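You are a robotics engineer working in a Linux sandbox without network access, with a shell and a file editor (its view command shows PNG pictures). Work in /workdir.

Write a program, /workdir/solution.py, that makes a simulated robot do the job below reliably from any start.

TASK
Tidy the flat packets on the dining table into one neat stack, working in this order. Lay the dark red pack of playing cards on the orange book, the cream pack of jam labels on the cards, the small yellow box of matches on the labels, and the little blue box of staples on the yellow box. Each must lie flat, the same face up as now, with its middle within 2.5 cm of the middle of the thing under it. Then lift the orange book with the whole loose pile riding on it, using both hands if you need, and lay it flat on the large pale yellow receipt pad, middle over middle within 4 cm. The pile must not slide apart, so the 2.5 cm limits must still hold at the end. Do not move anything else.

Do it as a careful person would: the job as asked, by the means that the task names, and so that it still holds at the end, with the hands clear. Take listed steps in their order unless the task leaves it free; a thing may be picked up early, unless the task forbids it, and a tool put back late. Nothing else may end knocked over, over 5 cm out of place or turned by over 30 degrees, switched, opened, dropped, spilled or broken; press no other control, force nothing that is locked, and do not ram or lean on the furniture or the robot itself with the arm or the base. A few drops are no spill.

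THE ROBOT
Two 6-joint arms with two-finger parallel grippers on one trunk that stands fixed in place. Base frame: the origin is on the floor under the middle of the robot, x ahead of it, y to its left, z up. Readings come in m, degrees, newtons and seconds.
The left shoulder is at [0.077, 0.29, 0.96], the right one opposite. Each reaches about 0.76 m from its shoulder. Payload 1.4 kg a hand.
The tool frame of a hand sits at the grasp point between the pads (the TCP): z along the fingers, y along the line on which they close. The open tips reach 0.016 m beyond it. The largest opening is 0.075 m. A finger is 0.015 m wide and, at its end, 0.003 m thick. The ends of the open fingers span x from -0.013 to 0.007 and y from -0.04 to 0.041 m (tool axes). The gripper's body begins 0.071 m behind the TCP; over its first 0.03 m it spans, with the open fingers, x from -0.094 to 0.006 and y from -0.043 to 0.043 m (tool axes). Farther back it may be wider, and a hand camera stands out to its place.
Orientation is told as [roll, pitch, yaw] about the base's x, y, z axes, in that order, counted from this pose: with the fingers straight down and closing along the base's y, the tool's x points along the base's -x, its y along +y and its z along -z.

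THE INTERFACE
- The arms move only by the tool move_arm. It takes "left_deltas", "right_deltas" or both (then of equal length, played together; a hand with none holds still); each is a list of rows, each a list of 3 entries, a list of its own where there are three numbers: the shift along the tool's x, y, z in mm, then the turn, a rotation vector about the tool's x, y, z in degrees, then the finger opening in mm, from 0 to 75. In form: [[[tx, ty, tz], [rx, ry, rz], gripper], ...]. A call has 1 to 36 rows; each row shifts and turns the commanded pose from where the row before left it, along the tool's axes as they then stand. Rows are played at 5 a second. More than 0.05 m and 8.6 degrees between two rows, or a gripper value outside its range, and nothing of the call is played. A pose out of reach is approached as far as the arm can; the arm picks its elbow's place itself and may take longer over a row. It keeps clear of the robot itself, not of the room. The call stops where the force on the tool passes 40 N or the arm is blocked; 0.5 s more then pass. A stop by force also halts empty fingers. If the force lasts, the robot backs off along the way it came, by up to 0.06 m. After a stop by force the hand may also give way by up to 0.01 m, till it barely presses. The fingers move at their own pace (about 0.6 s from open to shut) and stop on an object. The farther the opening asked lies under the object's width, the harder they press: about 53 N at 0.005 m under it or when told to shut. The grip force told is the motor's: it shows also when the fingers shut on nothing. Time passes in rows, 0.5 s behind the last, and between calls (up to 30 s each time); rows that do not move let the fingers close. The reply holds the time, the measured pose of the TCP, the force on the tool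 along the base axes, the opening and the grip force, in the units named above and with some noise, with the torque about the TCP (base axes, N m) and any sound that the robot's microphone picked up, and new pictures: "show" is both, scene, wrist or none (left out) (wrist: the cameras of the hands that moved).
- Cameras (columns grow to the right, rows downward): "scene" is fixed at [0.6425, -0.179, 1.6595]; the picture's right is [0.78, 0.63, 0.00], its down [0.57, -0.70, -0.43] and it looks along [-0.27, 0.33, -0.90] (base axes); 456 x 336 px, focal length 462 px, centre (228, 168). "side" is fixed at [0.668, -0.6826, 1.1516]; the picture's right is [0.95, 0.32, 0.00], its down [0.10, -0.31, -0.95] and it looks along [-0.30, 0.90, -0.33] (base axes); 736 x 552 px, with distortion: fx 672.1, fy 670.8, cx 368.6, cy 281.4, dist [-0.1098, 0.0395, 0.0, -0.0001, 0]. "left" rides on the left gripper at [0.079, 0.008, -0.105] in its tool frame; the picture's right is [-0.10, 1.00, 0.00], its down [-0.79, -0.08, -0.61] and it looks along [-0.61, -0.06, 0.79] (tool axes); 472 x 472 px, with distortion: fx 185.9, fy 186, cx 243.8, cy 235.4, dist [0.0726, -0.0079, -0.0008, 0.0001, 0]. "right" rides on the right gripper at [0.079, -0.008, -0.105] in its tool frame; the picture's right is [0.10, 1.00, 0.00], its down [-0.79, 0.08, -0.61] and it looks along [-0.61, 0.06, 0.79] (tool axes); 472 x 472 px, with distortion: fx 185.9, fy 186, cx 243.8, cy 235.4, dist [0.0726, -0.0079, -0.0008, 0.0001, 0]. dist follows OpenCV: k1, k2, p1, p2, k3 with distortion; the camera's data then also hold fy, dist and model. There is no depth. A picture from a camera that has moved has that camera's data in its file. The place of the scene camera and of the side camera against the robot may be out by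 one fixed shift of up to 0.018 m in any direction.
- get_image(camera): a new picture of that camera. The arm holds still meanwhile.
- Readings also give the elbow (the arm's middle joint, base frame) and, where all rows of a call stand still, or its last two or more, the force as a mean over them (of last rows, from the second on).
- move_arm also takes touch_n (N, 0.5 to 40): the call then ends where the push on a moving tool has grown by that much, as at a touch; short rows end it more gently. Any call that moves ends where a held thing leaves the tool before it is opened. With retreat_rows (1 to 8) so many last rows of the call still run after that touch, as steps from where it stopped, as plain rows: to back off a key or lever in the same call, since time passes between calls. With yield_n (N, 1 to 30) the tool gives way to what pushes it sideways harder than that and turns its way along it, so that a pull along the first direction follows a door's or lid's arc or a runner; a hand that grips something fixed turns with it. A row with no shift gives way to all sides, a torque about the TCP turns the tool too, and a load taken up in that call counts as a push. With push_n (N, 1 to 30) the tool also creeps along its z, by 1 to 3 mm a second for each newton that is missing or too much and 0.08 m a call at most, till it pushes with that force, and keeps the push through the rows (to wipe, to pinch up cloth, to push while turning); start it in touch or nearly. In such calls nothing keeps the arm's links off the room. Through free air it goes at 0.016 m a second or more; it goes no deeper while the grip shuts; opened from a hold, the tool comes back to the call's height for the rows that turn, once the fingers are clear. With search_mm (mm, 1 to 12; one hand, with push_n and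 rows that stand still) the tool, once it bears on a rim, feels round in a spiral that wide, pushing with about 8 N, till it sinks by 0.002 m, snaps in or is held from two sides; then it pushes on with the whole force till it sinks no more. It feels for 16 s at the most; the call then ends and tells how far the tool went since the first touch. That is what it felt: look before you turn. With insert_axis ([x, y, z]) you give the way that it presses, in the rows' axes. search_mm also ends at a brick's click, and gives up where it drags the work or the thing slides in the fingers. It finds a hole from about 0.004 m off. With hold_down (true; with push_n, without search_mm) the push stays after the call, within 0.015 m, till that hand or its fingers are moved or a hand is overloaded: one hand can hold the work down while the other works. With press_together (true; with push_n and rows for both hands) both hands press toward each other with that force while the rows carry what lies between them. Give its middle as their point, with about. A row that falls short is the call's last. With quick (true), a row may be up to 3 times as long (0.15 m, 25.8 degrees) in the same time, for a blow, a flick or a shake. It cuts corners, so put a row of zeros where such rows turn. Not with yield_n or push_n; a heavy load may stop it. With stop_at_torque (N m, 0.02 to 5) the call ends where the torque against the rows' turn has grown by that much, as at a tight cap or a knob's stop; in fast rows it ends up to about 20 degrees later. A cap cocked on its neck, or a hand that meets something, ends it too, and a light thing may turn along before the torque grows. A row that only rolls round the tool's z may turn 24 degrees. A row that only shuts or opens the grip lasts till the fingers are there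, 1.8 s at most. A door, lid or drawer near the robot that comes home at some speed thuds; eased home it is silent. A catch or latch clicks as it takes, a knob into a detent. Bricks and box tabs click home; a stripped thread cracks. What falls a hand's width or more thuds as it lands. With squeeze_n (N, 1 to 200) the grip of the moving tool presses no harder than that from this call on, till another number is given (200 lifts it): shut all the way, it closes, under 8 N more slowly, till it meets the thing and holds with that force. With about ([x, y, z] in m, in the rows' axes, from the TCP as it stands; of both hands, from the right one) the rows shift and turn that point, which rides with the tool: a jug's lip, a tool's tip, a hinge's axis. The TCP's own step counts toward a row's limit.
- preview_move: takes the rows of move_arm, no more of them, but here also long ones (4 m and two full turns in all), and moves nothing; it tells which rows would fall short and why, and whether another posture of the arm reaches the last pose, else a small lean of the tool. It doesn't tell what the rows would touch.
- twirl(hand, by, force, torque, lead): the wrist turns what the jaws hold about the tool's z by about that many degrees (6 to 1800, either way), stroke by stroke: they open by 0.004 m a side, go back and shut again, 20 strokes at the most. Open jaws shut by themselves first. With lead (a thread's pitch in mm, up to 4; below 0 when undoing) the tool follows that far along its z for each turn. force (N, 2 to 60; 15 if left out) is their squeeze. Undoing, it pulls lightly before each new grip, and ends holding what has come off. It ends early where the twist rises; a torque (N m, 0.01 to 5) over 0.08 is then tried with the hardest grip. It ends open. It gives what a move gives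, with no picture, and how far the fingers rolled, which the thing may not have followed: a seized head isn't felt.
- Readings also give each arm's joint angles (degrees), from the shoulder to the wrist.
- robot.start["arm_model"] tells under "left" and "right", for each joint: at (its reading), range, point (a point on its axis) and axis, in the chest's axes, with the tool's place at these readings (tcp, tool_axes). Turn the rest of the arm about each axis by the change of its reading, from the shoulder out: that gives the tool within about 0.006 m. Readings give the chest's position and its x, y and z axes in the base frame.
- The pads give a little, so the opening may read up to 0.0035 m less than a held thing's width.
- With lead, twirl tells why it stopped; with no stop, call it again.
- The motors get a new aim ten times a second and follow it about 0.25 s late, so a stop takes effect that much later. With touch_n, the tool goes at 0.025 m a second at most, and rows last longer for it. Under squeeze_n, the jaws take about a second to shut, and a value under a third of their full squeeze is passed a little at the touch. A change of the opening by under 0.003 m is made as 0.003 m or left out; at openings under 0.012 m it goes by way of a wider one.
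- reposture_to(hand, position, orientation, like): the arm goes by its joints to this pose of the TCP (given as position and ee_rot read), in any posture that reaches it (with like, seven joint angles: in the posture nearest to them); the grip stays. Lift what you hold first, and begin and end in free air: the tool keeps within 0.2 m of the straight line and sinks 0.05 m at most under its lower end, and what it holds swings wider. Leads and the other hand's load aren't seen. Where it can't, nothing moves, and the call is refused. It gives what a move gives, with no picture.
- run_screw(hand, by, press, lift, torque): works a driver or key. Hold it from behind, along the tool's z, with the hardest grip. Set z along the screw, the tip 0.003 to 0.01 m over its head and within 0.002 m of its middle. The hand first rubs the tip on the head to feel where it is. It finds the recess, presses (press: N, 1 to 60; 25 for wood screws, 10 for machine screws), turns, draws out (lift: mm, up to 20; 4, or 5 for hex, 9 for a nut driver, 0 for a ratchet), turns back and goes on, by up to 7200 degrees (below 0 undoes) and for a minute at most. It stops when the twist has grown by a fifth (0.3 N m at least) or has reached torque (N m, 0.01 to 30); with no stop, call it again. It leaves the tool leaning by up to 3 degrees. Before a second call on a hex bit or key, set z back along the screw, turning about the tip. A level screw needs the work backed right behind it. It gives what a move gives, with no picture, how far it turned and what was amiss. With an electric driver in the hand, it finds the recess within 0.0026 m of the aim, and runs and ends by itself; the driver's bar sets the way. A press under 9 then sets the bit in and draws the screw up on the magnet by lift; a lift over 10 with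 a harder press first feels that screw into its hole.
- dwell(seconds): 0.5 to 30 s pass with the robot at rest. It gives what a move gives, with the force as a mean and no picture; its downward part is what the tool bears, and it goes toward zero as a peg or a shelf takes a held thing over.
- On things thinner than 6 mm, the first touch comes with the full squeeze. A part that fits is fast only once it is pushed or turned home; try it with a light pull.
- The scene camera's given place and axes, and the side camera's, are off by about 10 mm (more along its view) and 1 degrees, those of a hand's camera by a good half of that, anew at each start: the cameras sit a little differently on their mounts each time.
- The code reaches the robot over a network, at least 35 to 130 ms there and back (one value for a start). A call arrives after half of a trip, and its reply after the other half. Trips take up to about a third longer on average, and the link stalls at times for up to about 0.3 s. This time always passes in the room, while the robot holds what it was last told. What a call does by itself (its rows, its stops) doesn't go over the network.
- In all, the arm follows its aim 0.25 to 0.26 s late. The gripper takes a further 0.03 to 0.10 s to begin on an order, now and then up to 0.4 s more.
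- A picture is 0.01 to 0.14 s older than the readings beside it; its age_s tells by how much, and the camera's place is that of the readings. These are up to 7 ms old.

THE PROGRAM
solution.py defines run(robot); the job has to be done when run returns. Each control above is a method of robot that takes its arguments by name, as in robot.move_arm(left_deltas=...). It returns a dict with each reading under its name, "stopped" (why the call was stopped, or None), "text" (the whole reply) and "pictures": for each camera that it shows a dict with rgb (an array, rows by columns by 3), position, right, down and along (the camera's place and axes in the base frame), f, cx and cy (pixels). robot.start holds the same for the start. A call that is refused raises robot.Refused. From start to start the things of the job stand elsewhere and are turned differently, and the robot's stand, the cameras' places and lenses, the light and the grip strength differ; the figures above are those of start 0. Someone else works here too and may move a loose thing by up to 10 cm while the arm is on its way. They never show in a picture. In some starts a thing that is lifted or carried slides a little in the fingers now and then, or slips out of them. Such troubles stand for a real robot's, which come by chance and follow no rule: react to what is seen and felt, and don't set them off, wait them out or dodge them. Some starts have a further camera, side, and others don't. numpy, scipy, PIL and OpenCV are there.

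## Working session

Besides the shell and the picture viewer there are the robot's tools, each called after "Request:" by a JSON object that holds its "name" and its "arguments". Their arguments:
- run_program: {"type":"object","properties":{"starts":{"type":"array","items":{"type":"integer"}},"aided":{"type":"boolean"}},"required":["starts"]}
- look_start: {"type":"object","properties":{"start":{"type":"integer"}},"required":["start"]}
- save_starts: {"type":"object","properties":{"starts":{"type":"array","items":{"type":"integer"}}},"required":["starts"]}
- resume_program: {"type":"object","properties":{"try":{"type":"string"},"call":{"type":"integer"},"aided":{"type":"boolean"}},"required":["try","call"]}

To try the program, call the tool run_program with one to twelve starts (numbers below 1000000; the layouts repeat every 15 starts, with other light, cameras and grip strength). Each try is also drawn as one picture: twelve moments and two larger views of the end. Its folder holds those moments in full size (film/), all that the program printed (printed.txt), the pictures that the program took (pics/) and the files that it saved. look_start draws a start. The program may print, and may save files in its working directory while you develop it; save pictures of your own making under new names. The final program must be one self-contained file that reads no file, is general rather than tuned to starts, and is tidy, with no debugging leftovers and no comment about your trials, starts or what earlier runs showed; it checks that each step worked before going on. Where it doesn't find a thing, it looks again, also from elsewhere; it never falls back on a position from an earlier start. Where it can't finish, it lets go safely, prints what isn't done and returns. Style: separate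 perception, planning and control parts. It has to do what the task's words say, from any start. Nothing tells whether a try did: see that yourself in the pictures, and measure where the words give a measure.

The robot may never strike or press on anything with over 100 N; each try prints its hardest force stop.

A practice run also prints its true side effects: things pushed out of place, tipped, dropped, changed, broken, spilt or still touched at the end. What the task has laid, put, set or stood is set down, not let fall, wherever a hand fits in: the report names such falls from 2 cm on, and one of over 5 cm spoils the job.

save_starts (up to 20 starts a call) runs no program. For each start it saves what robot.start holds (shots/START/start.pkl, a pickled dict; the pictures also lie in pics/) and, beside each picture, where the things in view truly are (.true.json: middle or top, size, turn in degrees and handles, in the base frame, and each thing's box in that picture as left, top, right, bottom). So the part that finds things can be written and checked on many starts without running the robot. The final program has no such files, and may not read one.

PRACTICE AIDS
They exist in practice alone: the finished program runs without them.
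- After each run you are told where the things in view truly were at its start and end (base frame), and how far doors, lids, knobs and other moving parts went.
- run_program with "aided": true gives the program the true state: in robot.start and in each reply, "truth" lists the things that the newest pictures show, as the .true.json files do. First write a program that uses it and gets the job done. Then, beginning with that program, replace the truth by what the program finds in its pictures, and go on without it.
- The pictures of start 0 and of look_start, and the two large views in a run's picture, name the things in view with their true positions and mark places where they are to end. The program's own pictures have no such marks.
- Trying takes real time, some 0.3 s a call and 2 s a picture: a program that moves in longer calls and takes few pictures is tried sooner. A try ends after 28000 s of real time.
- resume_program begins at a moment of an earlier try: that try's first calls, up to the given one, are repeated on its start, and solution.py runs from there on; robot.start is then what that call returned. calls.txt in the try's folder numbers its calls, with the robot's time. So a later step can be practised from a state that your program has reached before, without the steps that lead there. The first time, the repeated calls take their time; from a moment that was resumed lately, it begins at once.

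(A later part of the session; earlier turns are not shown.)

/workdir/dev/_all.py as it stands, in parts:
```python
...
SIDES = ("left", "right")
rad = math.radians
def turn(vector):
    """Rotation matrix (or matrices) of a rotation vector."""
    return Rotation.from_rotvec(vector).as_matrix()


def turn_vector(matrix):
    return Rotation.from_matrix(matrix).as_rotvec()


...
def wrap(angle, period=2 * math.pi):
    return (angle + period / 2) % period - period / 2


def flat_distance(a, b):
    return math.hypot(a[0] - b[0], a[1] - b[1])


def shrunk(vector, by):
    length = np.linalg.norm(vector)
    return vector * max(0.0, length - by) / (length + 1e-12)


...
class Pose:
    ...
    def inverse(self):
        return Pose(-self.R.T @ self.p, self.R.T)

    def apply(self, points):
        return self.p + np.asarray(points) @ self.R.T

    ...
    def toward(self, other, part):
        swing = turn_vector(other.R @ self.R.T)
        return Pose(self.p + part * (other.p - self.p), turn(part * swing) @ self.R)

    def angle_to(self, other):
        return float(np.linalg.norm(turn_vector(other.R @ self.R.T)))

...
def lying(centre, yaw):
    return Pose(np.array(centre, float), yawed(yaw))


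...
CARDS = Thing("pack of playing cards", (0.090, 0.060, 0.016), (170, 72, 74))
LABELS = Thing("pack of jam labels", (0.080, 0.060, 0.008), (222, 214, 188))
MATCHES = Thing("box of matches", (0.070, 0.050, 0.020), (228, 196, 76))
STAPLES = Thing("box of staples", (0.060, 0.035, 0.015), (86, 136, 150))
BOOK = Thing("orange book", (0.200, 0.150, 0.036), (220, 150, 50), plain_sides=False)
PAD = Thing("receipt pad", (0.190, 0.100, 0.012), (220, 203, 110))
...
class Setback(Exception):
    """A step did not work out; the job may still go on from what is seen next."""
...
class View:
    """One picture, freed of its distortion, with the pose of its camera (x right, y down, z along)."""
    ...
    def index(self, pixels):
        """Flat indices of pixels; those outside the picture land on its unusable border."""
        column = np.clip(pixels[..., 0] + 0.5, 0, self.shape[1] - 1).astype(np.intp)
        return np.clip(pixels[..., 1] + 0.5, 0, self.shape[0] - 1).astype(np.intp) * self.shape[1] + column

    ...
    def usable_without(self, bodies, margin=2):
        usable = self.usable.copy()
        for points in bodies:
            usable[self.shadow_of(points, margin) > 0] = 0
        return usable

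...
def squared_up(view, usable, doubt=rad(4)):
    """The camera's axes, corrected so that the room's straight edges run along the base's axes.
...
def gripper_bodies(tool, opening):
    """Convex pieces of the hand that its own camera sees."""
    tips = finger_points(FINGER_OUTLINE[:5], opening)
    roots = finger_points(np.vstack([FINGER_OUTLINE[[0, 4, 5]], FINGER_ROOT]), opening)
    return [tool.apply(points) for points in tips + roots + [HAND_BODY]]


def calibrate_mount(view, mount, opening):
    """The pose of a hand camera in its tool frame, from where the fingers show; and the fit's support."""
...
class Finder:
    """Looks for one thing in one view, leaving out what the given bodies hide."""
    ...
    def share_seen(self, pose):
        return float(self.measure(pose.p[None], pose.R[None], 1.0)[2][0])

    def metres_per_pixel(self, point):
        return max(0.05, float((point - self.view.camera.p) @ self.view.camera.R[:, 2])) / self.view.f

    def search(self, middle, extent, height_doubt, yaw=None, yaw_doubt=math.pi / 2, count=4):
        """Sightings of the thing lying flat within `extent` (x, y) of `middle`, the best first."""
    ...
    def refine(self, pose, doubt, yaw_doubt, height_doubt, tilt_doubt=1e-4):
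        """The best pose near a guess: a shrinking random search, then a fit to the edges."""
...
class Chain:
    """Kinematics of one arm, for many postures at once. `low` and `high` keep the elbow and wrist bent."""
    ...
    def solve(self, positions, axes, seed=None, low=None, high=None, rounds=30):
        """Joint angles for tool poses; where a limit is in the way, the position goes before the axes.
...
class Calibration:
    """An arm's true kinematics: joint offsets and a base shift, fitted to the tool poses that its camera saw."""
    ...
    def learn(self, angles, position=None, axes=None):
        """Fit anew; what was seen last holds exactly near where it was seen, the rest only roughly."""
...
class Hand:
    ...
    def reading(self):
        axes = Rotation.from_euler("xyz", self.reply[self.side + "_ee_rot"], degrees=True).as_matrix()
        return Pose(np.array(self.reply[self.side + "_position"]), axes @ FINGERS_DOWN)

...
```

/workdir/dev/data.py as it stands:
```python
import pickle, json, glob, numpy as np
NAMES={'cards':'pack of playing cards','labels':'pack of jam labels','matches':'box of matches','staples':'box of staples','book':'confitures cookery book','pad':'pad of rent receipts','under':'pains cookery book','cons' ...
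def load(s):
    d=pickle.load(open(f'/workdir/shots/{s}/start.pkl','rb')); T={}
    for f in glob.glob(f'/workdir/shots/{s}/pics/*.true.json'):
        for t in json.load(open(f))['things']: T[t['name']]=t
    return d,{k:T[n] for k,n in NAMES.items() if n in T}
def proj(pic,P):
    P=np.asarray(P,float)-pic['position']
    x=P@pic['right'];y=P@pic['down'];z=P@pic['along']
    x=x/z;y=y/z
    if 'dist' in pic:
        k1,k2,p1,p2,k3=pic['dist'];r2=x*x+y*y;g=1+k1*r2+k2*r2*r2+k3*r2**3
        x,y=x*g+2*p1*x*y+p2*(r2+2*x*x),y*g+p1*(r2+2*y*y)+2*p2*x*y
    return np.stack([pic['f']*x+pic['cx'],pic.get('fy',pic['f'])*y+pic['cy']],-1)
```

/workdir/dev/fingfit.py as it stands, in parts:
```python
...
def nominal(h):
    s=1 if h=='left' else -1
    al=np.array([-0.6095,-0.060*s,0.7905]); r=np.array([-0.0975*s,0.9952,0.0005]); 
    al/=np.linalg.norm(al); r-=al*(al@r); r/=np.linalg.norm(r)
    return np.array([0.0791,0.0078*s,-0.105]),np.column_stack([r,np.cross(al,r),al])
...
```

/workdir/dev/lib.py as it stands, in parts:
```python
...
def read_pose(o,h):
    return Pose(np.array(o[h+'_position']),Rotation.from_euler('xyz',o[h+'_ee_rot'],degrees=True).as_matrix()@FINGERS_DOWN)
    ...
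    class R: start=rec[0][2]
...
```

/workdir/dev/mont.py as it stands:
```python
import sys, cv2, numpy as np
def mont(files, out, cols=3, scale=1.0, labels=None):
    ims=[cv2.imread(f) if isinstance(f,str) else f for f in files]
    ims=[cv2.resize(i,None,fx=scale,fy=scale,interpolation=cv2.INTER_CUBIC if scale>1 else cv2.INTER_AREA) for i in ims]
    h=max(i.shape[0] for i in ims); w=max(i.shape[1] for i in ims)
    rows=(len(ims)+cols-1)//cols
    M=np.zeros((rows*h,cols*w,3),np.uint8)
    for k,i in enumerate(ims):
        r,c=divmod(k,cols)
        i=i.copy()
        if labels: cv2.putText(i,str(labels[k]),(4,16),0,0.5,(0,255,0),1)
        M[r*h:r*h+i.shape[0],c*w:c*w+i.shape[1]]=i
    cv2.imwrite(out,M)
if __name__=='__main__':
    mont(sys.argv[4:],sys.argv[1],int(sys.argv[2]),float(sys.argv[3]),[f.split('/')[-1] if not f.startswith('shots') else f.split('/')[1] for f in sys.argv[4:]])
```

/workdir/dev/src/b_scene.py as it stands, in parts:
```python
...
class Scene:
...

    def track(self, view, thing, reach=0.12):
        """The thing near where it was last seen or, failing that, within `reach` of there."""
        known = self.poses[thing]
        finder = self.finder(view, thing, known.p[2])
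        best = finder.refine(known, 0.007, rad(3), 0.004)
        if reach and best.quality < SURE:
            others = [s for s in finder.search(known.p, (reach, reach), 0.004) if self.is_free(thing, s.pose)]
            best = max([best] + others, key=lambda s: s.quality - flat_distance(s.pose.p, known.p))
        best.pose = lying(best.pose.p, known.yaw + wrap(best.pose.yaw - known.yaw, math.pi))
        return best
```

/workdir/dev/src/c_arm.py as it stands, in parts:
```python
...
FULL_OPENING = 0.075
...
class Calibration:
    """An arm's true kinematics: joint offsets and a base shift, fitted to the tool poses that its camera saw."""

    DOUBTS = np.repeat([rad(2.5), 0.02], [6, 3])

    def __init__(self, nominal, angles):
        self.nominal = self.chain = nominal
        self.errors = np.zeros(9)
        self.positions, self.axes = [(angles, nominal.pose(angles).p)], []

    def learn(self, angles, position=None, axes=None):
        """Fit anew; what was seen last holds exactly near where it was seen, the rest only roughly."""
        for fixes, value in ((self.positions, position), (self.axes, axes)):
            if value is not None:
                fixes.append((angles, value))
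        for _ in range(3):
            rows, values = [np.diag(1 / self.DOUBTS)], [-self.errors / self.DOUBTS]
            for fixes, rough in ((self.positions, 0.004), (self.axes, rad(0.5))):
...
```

```bash
cd /workdir/dev; cat > jo.py <<'E'
from lib import *
import glob,os
TN={CARDS:'pack of playing cards',LABELS:'pack of jam labels',MATCHES:'box of matches',STAPLES:'box of staples',BOOK:'confitures cookery book',PAD:'pad of rent receipts'}
def data(run,last):
    rec=pickle.load(open(f'../runs/{run}/rec.pkl','rb')); st=rec[0][2]; out={}
    for c in SIDES:
        ch=Chain(st,c); rows=[]; mount=None
        for i,(n,k,o) in enumerate(rec[:last]):
            p=(o.get('pictures') or {}).get(c)
            if p is None: continue
            v=View(p); rd=read_pose(o,c); op=o[c+'_opening']
            if mount is None: mount=calibrate_mount(v,rd.inverse()*v.camera,op)[0]
            q=ch.solve(rd.p[None],rd.R[None],np.radians(o[c+'_joint angles'])[ch.moving],ch.limits[0]-rad(5),ch.limits[1]+rad(5))[0][0]
            v.camera=rd*mount; v.bodies=gripper_bodies(rd,op)
            ax,doubt=squared_up(v,v.usable_without(v.bodies,6))
            if doubt>rad(0.5): continue
            P=Pose(rd.p,ax@mount.R.T); v.camera=P*mount; v.bodies=gripper_bodies(P,op)
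            T={t['name']:t for t in o.get('truth') or []}; errs=[]
            for th,nm in TN.items():
                t=T.get(nm)
                if not t or (th is BOOK and abs(t['centre'][2]-0.808)>0.001): continue
                pose=lying(t['centre'],0 if th is BOOK else rad(t['yaw']+(90 if th in(CARDS,PAD) else 0)))
                f=Finder(v,th,v.bodies)
                if f.share_seen(pose)<0.6 or f.metres_per_pixel(pose.p)>0.0019: continue
                s=max((f.refine(pose,d,rad(2),d) for d in(0.005,0.012)),key=lambda s:s.quality)
                if s.quality>1.75: errs.append(pose.p-s.pose.p)
            rows.append((i,q,P.R,np.median(errs,0) if errs else None))
        out[run,c]=(rows,st)
    return out
if __name__=='__main__':
    D=pickle.load(open('jo2.pkl','rb')) if os.path.exists('jo2.pkl') else {}
    for a in sys.argv[1:]:
        run,_,last=a.partition(':'); d=data(run,int(last or 9999))
        for k,(rows,st) in d.items(): D[k]=(rows,{x:st[x] for x in('arm_model','chest position','chest axes')})
    pickle.dump(D,open('jo2.pkl','wb'))
E
time OMP_NUM_THREADS=1 python3 jo.py 008_start0:200 008_start3:135 $(ls ../runs | grep 007_)
cat > jo2.py <<'E'
from lib import *
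D=pickle.load(open('jo2.pkl','rb'))
for key,(rows,st) in D.items():
    ch=Chain(st,key[1])
    print(key, *[f"{np.degrees(turn_vector(R@ch.pose(q).R.T)).round(1)} {None if e is None else (e*1000).round()}" for i,q,R,e in rows[:4]],sep=' | ')
E
OMP_NUM_THREADS=1 python3 jo2.py
```

```text
('008_start0', 'left') | [-1.  -1.7 -1.5] [-3. -4.  2.] | [-0.6 -2.3 -1.8] [-3.  3.  8.] | [-1.  -1.8 -1.5] [-4. -4.  3.] | [-0.3 -1.8 -1.7] [-3. -6.  2.]
('008_start0', 'right') | [-0.8  0.2  3.3] None | [-1.4  0.2  3.4] [-0. -5.  2.] | [-0.9  1.   3.6] [-0. -4.  3.] | [-2.6  0.5  2.6] [-2. -5.  0.]
('008_start3', 'left') | [ 1.1 -4.3  4.2] None | [-0.7 -3.9  4.4] [-3.  5.  7.] | [-2.4 -2.7  4.4] [-3. -6.  6.] | [-4.1 -3.   3.5] [-3. -8.  5.]
('008_start3', 'right') | [-2.5  1.3  0.5] None | [-2.7  1.4  0.3] [  2. -10.   2.] | [-1.6  2.2  0.5] [-4. -6.  4.] | [-2.1  2.3 -0.1] [-4. -7.  0.]
('007_start0', 'left') | [-1.  -1.7 -1.5] [-3. -4.  2.] | [-0.6 -2.3 -1.6] [-3.  5.  8.] | [-1.2 -1.8 -1.6] [-4. -3.  3.] | [-0.4 -1.8 -1.8] [-3. -5.  3.]
('007_start0', 'right') | [-0.8  0.2  3.3] None | [-1.5  0.3  3.2] [ 1. -5.  2.] | [-0.9  0.9  3.4] [-1. -5.  4.] | [-2.7  0.5  2.5] [-2. -5.  1.]
('007_start11', 'left') | [0.6 0.2 3.4] None | [ 1.3 -0.8  3.5] [-3.  2.  5.] | [ 1.1 -1.6  3.5] [-2.  1.  4.] | [-0.7 -1.7  3.6] [-0. -3. -2.]
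('007_start11', 'right') | [-1.7 -0.2 -0.5] None | [-1.1  0.3 -0.5] [ 1. -8.  5.] | [-0.7  1.  -0.5] [-1. -5.  1.] | [-0.7  0.7 -0.5] [-0. -6. -2.]
('007_start13', 'left') | [-0.3 -3.3  0.4] None | [ 1.3 -2.7  0.6] [-4.  5.  7.] | [ 0.2 -3.   0.6] [-7. -2. 14.] | [-0.1 -3.   1. ] [-1. -8.  3.]
('007_start13', 'right') | [-0.5  0.4  2.5] None | [-0.9  0.4  2.6] [-2. -1.  6.] | [-0.5  1.5  2.8] [ 0. -2.  4.] | [-1.9  0.8  2.4] None
('007_start2', 'left') | [ 0.9 -1.9 -0.7] None | [ 0.6 -1.8 -0.5] [-4.  4.  7.] | [ 0.3 -2.  -0.6] [-2. -2.  2.] | [ 0.5 -2.1 -0.1] None
('007_start2', 'right') | [ 2.9 -3.6  3.3] None | [ 2.8 -3.2  3.2] [-6.  8.  3.] | [ 1.2 -3.6  3.4] [-1.  2.  5.] | [ 0.5 -3.6  3.1] [-6.  7. 10.]
('007_start27', 'left') | [ 2.6  2.6 -1.6] [-1. 10.  3.] | [ 0.5  3.4 -1.4] [-4.  4.  8.] | [ 2.7  2.9 -1.6] [-2. 13.  3.] | [ 3.7  3.  -1.5] [-5. 14. -3.]
('007_start27', 'right') | [-1.2 -0.5 -0.3] [ 0. -3.  0.] | [-1.2 -0.8 -0.4] [ 1. -2.  2.] | [-1.5 -0.1 -0.2] [ 0. -1.  2.] | [-1.  -0.  -0.8] [-1. -3.  3.]
('007_start32', 'left') | [ 0.2 -1.9 -0.8] None | [ 0.7 -1.7 -0.6] [-2.  1.  6.] | [-0.1 -2.  -0.7] [-3.  0.  4.] | [ 0.5 -1.9 -0.4] [ 1. -7. -0.]
('007_start32', 'right') | [ 3.1 -3.5  3.1] [-7.  9.  2.] | [ 2.6 -3.3  2.8] [-8.  9.  1.] | [ 1.6 -3.7  3.1] [-2.  3.  2.] | [ 0.7 -3.3  3.2] None
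('007_start44', 'left') | [2.3 1.3 1.4] None | [-0.9  1.7  1.6] [-3.  3.  6.] | [1.2 1.7 1.3] [-0.  6.  3.] | [1.  1.5 0.7] [  3.   3. -11.]
('007_start44', 'right') | [-0.6 -0.7 -1.6] [-2.  0.  4.] | [-0.1 -0.8 -1.5] [-2. -0.  5.] | [-0.5 -0.2 -1.5] [-0. -1.  3.] | [ 0.7 -0.6 -1.4] None
('007_start5', 'left') | [-2.1 -4.5  2.7] [-4. -3.  7.] | [-1.1 -5.   2.7] [-3.  1.  4.] | [-3.2 -3.8  2.4] [-5. -7.  7.] | [-4.3 -4.   2.1] [ -3. -10.   8.]
('007_start5', 'right') | [ 1.  -1.8  0.1] [-0.  2. -2.] | [ 0.9 -2.   0. ] [-2.  2.  3.] | [ 0.7 -2.1  0.3] [-1. -2.  3.] | [ 0.8 -1.9  0.4] None
('007_start51', 'left') | [0.6 1.  3.1] None | [1.  0.9 3.4] [ 0.  0. -1.] | [1.5 0.1 3.3] [0. 5. 1.] | [0.  0.3 3.3] None
('007_start51', 'right') | [ 0.9 -0.8  2.7] None | [ 0.1 -0.5  2.5] [-2. -2.  2.] | [ 0.4 -0.3  2.6] [-2. -2.  3.] | [-1.  -0.2  2.8] None
('007_start54', 'left') | [-1.1 -0.3  0.9] None | [-0.4  0.8  1.1] [-2.  4.  6.] | [0.8 0.7 1.2] [-1.  4.  4.] | [0.6 0.8 1. ] [ 1.  1. -5.]
('007_start54', 'right') | [ 1.3 -3.2  0.2] None | [ 1.8 -3.1  0.2] [-3.  4.  1.] | [ 0.1 -3.5  0.3] [-4. -1.  8.] | [ 1.  -2.9  0.2] [-4.  0.  9.]
('007_start55', 'left') | [-2.4  1.3  1. ] None | [-1.   2.6  1. ] [-4.  3.  5.] | [0.7 2.6 0.9] [-3.  9.  5.] | [0.8 2.7 0.7] [-5. 10. -0.]
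('007_start55', 'right') | [-3.3  1.4 -0.7] None | [-3.3  1.2 -1. ] [  1. -10.   1.] | [-1.7  2.7 -0.8] [-3. -6.  2.] | [-2.3  2.6 -1.4] [ 1. -9. -3.]
('007_start8', 'left') | [ 1.6 -5.2 -1.5] None | [-2.7 -4.7 -1.3] [-5. -9.  3.] | [-3.6 -3.2 -1.4] [ -6. -14.  -0.] | [-2.5 -3.9 -1.3] [-15.  -7.  16.]
('007_start8', 'right') | [-2.1  0.8  0.5] None | [-2.3  0.5  0.5] [ 1. -7.  3.] | [-1.5  1.3  0.4] [-1. -6.  2.] | [-2.3  1.3 -0.4] None
real	1m14.260s
user	1m12.034s
sys	0m1.784s
```

```bash
cd /workdir/dev; cat > ca2.py <<'E'
from lib import *
D=pickle.load(open('jo2.pkl','rb'))
def ev(anchor,doubts,verbose=False):
    Calibration.DOUBTS=np.r_[np.radians(doubts),[0.02]*3]
    M=[];E=[]
    for key,(rows,st) in D.items():
        ch=Chain(st,key[1]); cal=Calibration(ch,np.radians(anchor)); 
        for i,q,R,e in rows[:5]:
            cal.learn(q,axes=R)
            if e is not None:
                M.append(ch.pose(q).p+e-cal.chain.pose(q).p); E.append(e)
                if verbose and key[0].startswith('008'): print(key,i,(1000*e).round(),(1000*M[-1]).round())
    M=np.array(M)*1000;E=np.array(E)*1000
    return 'bias',M.mean(0).round(1),'sd',M.std(0).round(1),'raw sd',E.std(0).round(1)
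for a in([29,12,93,74,90,29],[0,12,93,74,90,0],[-10,12,93,74,90,0],[10,12,93,74,90,0],[0,30,70,80,90,0],[0,40,90,50,90,0],[0,0,90,88,90,0],[0,20,120,40,90,0]):
    for d in([2.5]*6,[1,1,1,2.5,2.5,2.5],[.5,.5,.5,2.5,2.5,2.5]):
        print(a,d,*ev(a,d))
E
OMP_NUM_THREADS=1 python3 ca2.py
```

```text
[29, 12, 93, 74, 90, 29] [2.5, 2.5, 2.5, 2.5, 2.5, 2.5] bias [-1.9 -1.8  2.8] sd [2.9 5.9 3.4] raw sd [2.6 5.8 3.8]
[29, 12, 93, 74, 90, 29] [1, 1, 1, 2.5, 2.5, 2.5] bias [-2.1 -1.5  3. ] sd [2.6 5.8 3.3] raw sd [2.6 5.8 3.8]
[29, 12, 93, 74, 90, 29] [0.5, 0.5, 0.5, 2.5, 2.5, 2.5] bias [-2.1 -1.3  3.1] sd [2.5 5.8 3.3] raw sd [2.6 5.8 3.8]
[0, 12, 93, 74, 90, 0] [2.5, 2.5, 2.5, 2.5, 2.5, 2.5] bias [-2.3 -1.   2.9] sd [3.4 3.9 3.5] raw sd [2.6 5.8 3.8]
[0, 12, 93, 74, 90, 0] [1, 1, 1, 2.5, 2.5, 2.5] bias [-2.4 -0.5  3.1] sd [2.3 3.4 3.3] raw sd [2.6 5.8 3.8]
[0, 12, 93, 74, 90, 0] [0.5, 0.5, 0.5, 2.5, 2.5, 2.5] bias [-2.4 -0.3  3.2] sd [2.  3.3 3.3] raw sd [2.6 5.8 3.8]
[-10, 12, 93, 74, 90, 0] [2.5, 2.5, 2.5, 2.5, 2.5, 2.5] bias [-2.5 -0.8  2.9] sd [3.8 3.5 3.5] raw sd [2.6 5.8 3.8]
[-10, 12, 93, 74, 90, 0] [1, 1, 1, 2.5, 2.5, 2.5] bias [-2.7 -0.2  3.1] sd [2.4 3.5 3.3] raw sd [2.6 5.8 3.8]
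[-10, 12, 93, 74, 90, 0] [0.5, 0.5, 0.5, 2.5, 2.5, 2.5] bias [-2.7  0.   3.2] sd [2.1 3.8 3.3] raw sd [2.6 5.8 3.8]
[10, 12, 93, 74, 90, 0] [2.5, 2.5, 2.5, 2.5, 2.5, 2.5] bias [-2.  -1.2  2.9] sd [3.  4.5 3.5] raw sd [2.6 5.8 3.8]
[10, 12, 93, 74, 90, 0] [1, 1, 1, 2.5, 2.5, 2.5] bias [-2.2 -0.8  3.1] sd [2.2 3.9 3.3] raw sd [2.6 5.8 3.8]
[10, 12, 93, 74, 90, 0] [0.5, 0.5, 0.5, 2.5, 2.5, 2.5] bias [-2.2 -0.7  3.2] sd [2.  3.7 3.3] raw sd [2.6 5.8 3.8]
[0, 30, 70, 80, 90, 0] [2.5, 2.5, 2.5, 2.5, 2.5, 2.5] bias [-2.3 -0.4  3.2] sd [3.2 3.8 3.3] raw sd [2.6 5.8 3.8]
[0, 30, 70, 80, 90, 0] [1, 1, 1, 2.5, 2.5, 2.5] bias [-2.4 -0.3  3.2] sd [2.3 3.4 3.3] raw sd [2.6 5.8 3.8]
[0, 30, 70, 80, 90, 0] [0.5, 0.5, 0.5, 2.5, 2.5, 2.5] bias [-2.4 -0.3  3.2] sd [2.  3.3 3.3] raw sd [2.6 5.8 3.8]
[0, 40, 90, 50, 90, 0] [2.5, 2.5, 2.5, 2.5, 2.5, 2.5] bias [-1.3 -0.3  3.2] sd [4.6 3.8 3.3] raw sd [2.6 5.8 3.8]
[0, 40, 90, 50, 90, 0] [1, 1, 1, 2.5, 2.5, 2.5] bias [-2.  -0.2  3.2] sd [2.8 3.3 3.3] raw sd [2.6 5.8 3.8]
[0, 40, 90, 50, 90, 0] [0.5, 0.5, 0.5, 2.5, 2.5, 2.5] bias [-2.3 -0.2  3.2] sd [2.1 3.3 3.3] raw sd [2.6 5.8 3.8]
[0, 0, 90, 88, 90, 0] [2.5, 2.5, 2.5, 2.5, 2.5, 2.5] bias [-2.8 -1.4  2.6] sd [3.9 4.  3.9] raw sd [2.6 5.8 3.8]
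[0, 0, 90, 88, 90, 0] [1, 1, 1, 2.5, 2.5, 2.5] bias [-2.6 -0.7  3. ] sd [2.4 3.4 3.4] raw sd [2.6 5.8 3.8]
[0, 0, 90, 88, 90, 0] [0.5, 0.5, 0.5, 2.5, 2.5, 2.5] bias [-2.5 -0.4  3.2] sd [2.  3.3 3.2] raw sd [2.6 5.8 3.8]
[0, 20, 120, 40, 90, 0] [2.5, 2.5, 2.5, 2.5, 2.5, 2.5] bias [-1.2 -1.1  2.7] sd [5.  3.9 3.9] raw sd [2.6 5.8 3.8]
[0, 20, 120, 40, 90, 0] [1, 1, 1, 2.5, 2.5, 2.5] bias [-2.  -0.6  3. ] sd [2.8 3.3 3.4] raw sd [2.6 5.8 3.8]
[0, 20, 120, 40, 90, 0] [0.5, 0.5, 0.5, 2.5, 2.5, 2.5] bias [-2.3 -0.3  3.1] sd [2.1 3.3 3.3] raw sd [2.6 5.8 3.8]
```

```bash
cd /workdir/dev; python3 - <<'E'
p='src/c_arm.py'; s=open(p).read()
s=s.replace('''    DOUBTS = np.repeat([rad(2.5), 0.02], [6, 3])

    def __init__(self, nominal, angles):
        self.nominal = self.chain = nominal
        self.errors = np.zeros(9)
        self.positions, self.axes = [(angles, nominal.pose(angles).p)], []
''','''    DOUBTS = np.repeat([rad(0.8), rad(2.5), 0.02], 3)

    def __init__(self, nominal):
        self.nominal = self.chain = nominal
        self.errors = np.zeros(9)
        ahead = nominal.rest * [0, 1, 1, 1, 1, 0]  # the readings of position are best in front of the shoulder
        self.positions, self.axes = [(ahead, nominal.pose(ahead).p)], []
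''')
open(p,'w').write(s)

p='src/b_scene.py'; s=open(p).read()
s=s[:s.index("    def track(self")]+'''    def track(self, view, thing, reach):
        """The thing as a view shows it, within `reach` of where it is believed to be and turned much the same."""
        known = self.poses[thing]
        finder = self.finder(view, thing, known.p[2])
        best = finder.refine(known, 0.006, rad(2), 0.004)
        if best.quality < SURE + 0.2:
            others = finder.search(known.p, (reach, reach), 0.008, known.yaw, rad(6), count=2)
            best = max([best] + others, key=lambda s: s.quality - 4 * flat_distance(s.pose.p, known.p))
        best.pose = lying(best.pose.p, known.yaw + wrap(best.pose.yaw - known.yaw, math.pi))
        return best
'''
open(p,'w').write(s)
E
cat > src/e_hand.py <<'E'


# ======================================================================================
# Control
# ======================================================================================

FEEL_STEP = 0.0025
ROWS_A_CALL = 36


def play(commands, **options):
    """One call of the robot: each hand's commanded pose runs through its list of poses, one a row."""
    robot, deltas = next(iter(commands)).robot, {}
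    for hand, poses in commands.items():
        steps = [a.inverse() * b for a, b in zip([hand.command, *poses], poses)]
        deltas[hand.side + "_deltas"] = [[(1000 * step.p).tolist(), np.degrees(turn_vector(step.R)).tolist(),
                                          1000 * hand.grip] for step in steps]
    try:
        reply = robot.move_arm(**deltas, **options)
    except robot.Refused as refusal:
        raise Setback(f"a move was refused: {refusal}") from None
    short = "out of reach" in reply["text"]
    for hand, poses in commands.items():
        hand.read(reply)
        hand.command = hand.reading if short or reply["stopped"] else poses[-1]
    if reply["stopped"]:
        raise Setback(f"a move was {reply['stopped']}")
    return not short


def send(commands, step):
    """Lead each hand's commanded pose through its poses, at most `step` a row. Returns whether they got there."""
    rows = {hand: [hand.command] for hand in commands}
    for goals in zip(*commands.values()):
        legs = [(poses, poses[-1], goal) for poses, goal in zip(rows.values(), goals)]
        count = max(math.ceil(max(np.linalg.norm(b.p - a.p) / step, a.angle_to(b) / rad(7), 1)) for _, a, b in legs)
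        for poses, a, b in legs:
            poses += [a.toward(b, (k + 1) / count) for k in range(count)]
    return all(play({hand: poses[first:first + ROWS_A_CALL] for hand, poses in rows.items()})
               for first in range(1, len(next(iter(rows.values()))), ROWS_A_CALL))


class Hand:
    """One arm with its gripper and camera. `reading` and `command` are the robot's poses; all others are true ones."""

    def __init__(self, robot, side):
        self.robot, self.side = robot, side
        self.nominal = Chain(robot.start, side)
        self.calibration = Calibration(self.nominal)
        self.read(robot.start)
        self.command, self.grip = self.reading, FULL_OPENING
        self.view = View(robot.start["pictures"][side])
        self.mount = calibrate_mount(self.view, self.reading.inverse() * self.view.camera, self.opening)[0]
        self.orient(())

    def read(self, reply):
        axes = Rotation.from_euler("xyz", reply[self.side + "_ee_rot"], degrees=True).as_matrix()
        self.reply, self.opening = reply, reply[self.side + "_opening"]
        self.reading = Pose(np.array(reply[self.side + "_position"]), axes @ FINGERS_DOWN)
        self.angles = self.solved(self.reading, np.radians(reply[self.side + "_joint angles"])[self.nominal.moving])

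    def solved(self, reading, seed):
        low, high = self.nominal.limits
        return self.nominal.solve(reading.p[None], reading.R[None], seed, low - rad(5), high + rad(5))[0][0]

    @property
    def chain(self):
        return self.calibration.chain

    @property
    def pose(self):
        return self.chain.pose(self.angles)

    @property
    def lead(self):
        """By how much the commanded joint angles are ahead of the measured ones."""
        return self.solved(self.command, self.angles) - self.angles

    def place_view(self):
        self.view.camera, self.view.bodies = self.pose * self.mount, gripper_bodies(self.pose, self.opening)

    def orient(self, held):
        """Learn how the hand is truly turned from its newest picture, and give that picture its camera's true pose."""
        self.place_view()
        camera_axes, doubt = squared_up(self.view, self.view.usable_without(self.view.bodies + list(held), 6))
        seen = Pose(self.pose.p, camera_axes @ self.mount.R.T)
        if doubt < rad(0.5) and seen.angle_to(self.reading) < rad(12):
            self.calibration.learn(self.angles, axes=seen.R)
            self.place_view()

    def correct(self, by):
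        """Learn that the hand is truly so much further on than was believed."""
        self.calibration.learn(self.angles, position=self.pose.p + by)
        self.place_view()

    def look(self, held=()):
        play({self: [self.command]}, show="wrist")
        self.view = View(self.reply["pictures"][self.side])
        self.orient(held)
        return self.view

    def follow(self, postures):
        """Move through postures without feedback; the hand must not bear much weight."""
        if np.linalg.norm(self.command.p - self.reading.p) > 0.02 or self.command.angle_to(self.reading) > rad(3):
            self.command = self.reading
        return send({self: [self.nominal.pose(angles) for angles in postures]}, 0.03)

    def nudge(self, goal):
        """Shift the command by what the measured pose lacks of a near goal; small errors of turn are let be."""
        pose, chain, lead = self.pose, self.chain, self.lead
        axes = turn(shrunk(turn_vector(goal.R @ pose.R.T), rad(0.6))) @ pose.R
        angles = chain.solve(goal.p[None], axes[None], self.angles, chain.low - lead, chain.high - lead)[0][0]
        send({self: [self.nominal.pose(angles + lead)]}, 0.008)

    def settle(self, goal, within=0.002, tries=4, stride=0.06):
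        """Nudge the hand to a goal, along the straight line to it."""
        start = self.pose
        count = math.ceil(np.linalg.norm(goal.p - start.p) / stride)
        for k in range(1, count):
            self.nudge(start.toward(goal, k / count))
        for _ in range(tries):
            if np.linalg.norm(goal.p - self.pose.p) < within and goal.angle_to(self.pose) < rad(1.5):
                break
            self.nudge(goal)

    def feel(self, goal, way, early, late):
        """Creep along `way` toward `goal` until something stops the hand, at most `late` beyond it.

        Returns whether it was stopped. A stop more than `early` before the goal is a setback.
        """
        stalls = []
        for _ in range(40):
            gone = (self.pose.p - goal.p) @ way
            if gone >= late - 0.4 * FEEL_STEP:
                break
            before, step = self.command, FEEL_STEP * (1.6 if gone < -early - 0.004 else 1.0)
            aside = goal.p + gone * way - self.pose.p
            self.nudge(Pose(self.pose.p + shrunk(aside, 0.0004) + step * way, goal.R))
            stalled = (self.pose.p - goal.p) @ way - gone < 0.3 * step
            stalls = stalls + [before] if stalled else []
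            if len(stalls) >= (2 if gone > -early else 4):
                send({self: stalls[:1]}, 0.008)
                if gone <= -early:
                    raise Setback(f"the {self.side} hand met something {-1000 * gone:.0f} mm early")
                return True
        return False

    def set_grip(self, opening, squeeze=None):
        self.grip = float(np.clip(opening, 0.0, FULL_OPENING))
        play({self: [self.command]}, **({} if squeeze is None else {"squeeze_n": squeeze}))
        for _ in range(4):
            before = self.opening
            play({self: [self.command]})
            if abs(self.opening - before) < 0.0005:
                break

    def holds(self, width, within=0.006):
        return self.grip == 0.0 and abs(self.opening - width) < within


class Carrier:
    """Holds the book with one hand or with both. Their commands lead by what the soft joints give under its weight."""

    def __init__(self, pose):
        self.aim, self.weight = pose, 0.0
        self.tools, self.shares = {}, {}

    @property
    def pose(self):
        """The book's pose as the hands' readings tell it."""
        poses = [hand.pose * tool.inverse() for hand, tool in self.tools.items()]
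        return poses[0].toward(poses[-1], 0.5)

    def join(self, hand, tool):
        self.tools[hand], self.shares[hand] = tool, 0.0

    def check(self):
        for hand in self.tools:
            if not hand.holds(BOOK.thickness, 0.0025):
                raise Setback(f"the book has slipped in the {hand.side} hand")

    def postures(self, hand, aims, shares):
        """The joint angles to command so that the book comes to the aims, with the given shares of its weight."""
        chain, tool = hand.chain, self.tools[hand]
        centre = tool.inverse().apply([0.0, tool.p[1] * (len(self.tools) - 1), 0.0])
        angles, postures = hand.angles[None], []
        for aim, share in zip(aims, shares):
            goal = aim * tool
            sag = chain.sag(angles, share * BOOK_WEIGHT, centre)[0]
            angles = chain.solve(goal.p[None], goal.R[None], angles, chain.low + sag, chain.high + sag)[0]
            postures.append(angles[0] - chain.sag(angles, share * BOOK_WEIGHT, centre)[0])
        return postures

    def lead_to(self, aim, borne=1.0, step=0.006):
        """Move the aim in a straight line, while the hands come to bear the share `borne` of the weight evenly."""
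        share = borne / len(self.tools)
        change = max(abs(share - old) for old in self.shares.values())
        count = math.ceil(max(np.linalg.norm(aim.p - self.aim.p) / step, aim.angle_to(self.aim) / rad(1), 12 * change, 1))
        parts = (np.arange(count) + 1) / count
        aims = [self.aim.toward(aim, part) for part in parts]
        commands = {hand: [hand.nominal.pose(angles) for angles in self.postures(hand, aims, old + parts * (share - old))]
                    for hand, old in self.shares.items()}
        self.aim, self.shares = aim, dict.fromkeys(self.tools, share)
        if not send(commands, 2 * step):
            raise Setback("the arms fall short with the book")
        self.check()

    def bring(self, goal, within=0.005, tries=1, stride=0.04):
        """Carry the book to a goal; after each stride the aim makes up for what the book lacks."""
        start = self.pose
        count = math.ceil(np.linalg.norm(goal.p - start.p) / stride)
        for target in [start.toward(goal, k / count) for k in range(1, count)] + [goal] * tries:
            pose = self.pose
            if np.linalg.norm(goal.p - pose.p) < within and goal.angle_to(pose) < rad(2):
                break
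            swing = shrunk(turn_vector(target.R @ pose.R.T), rad(0.3))
            self.lead_to(Pose(self.aim.p + target.p - pose.p, turn(0.7 * swing) @ self.aim.R))
E
```

```text
(no output)
```

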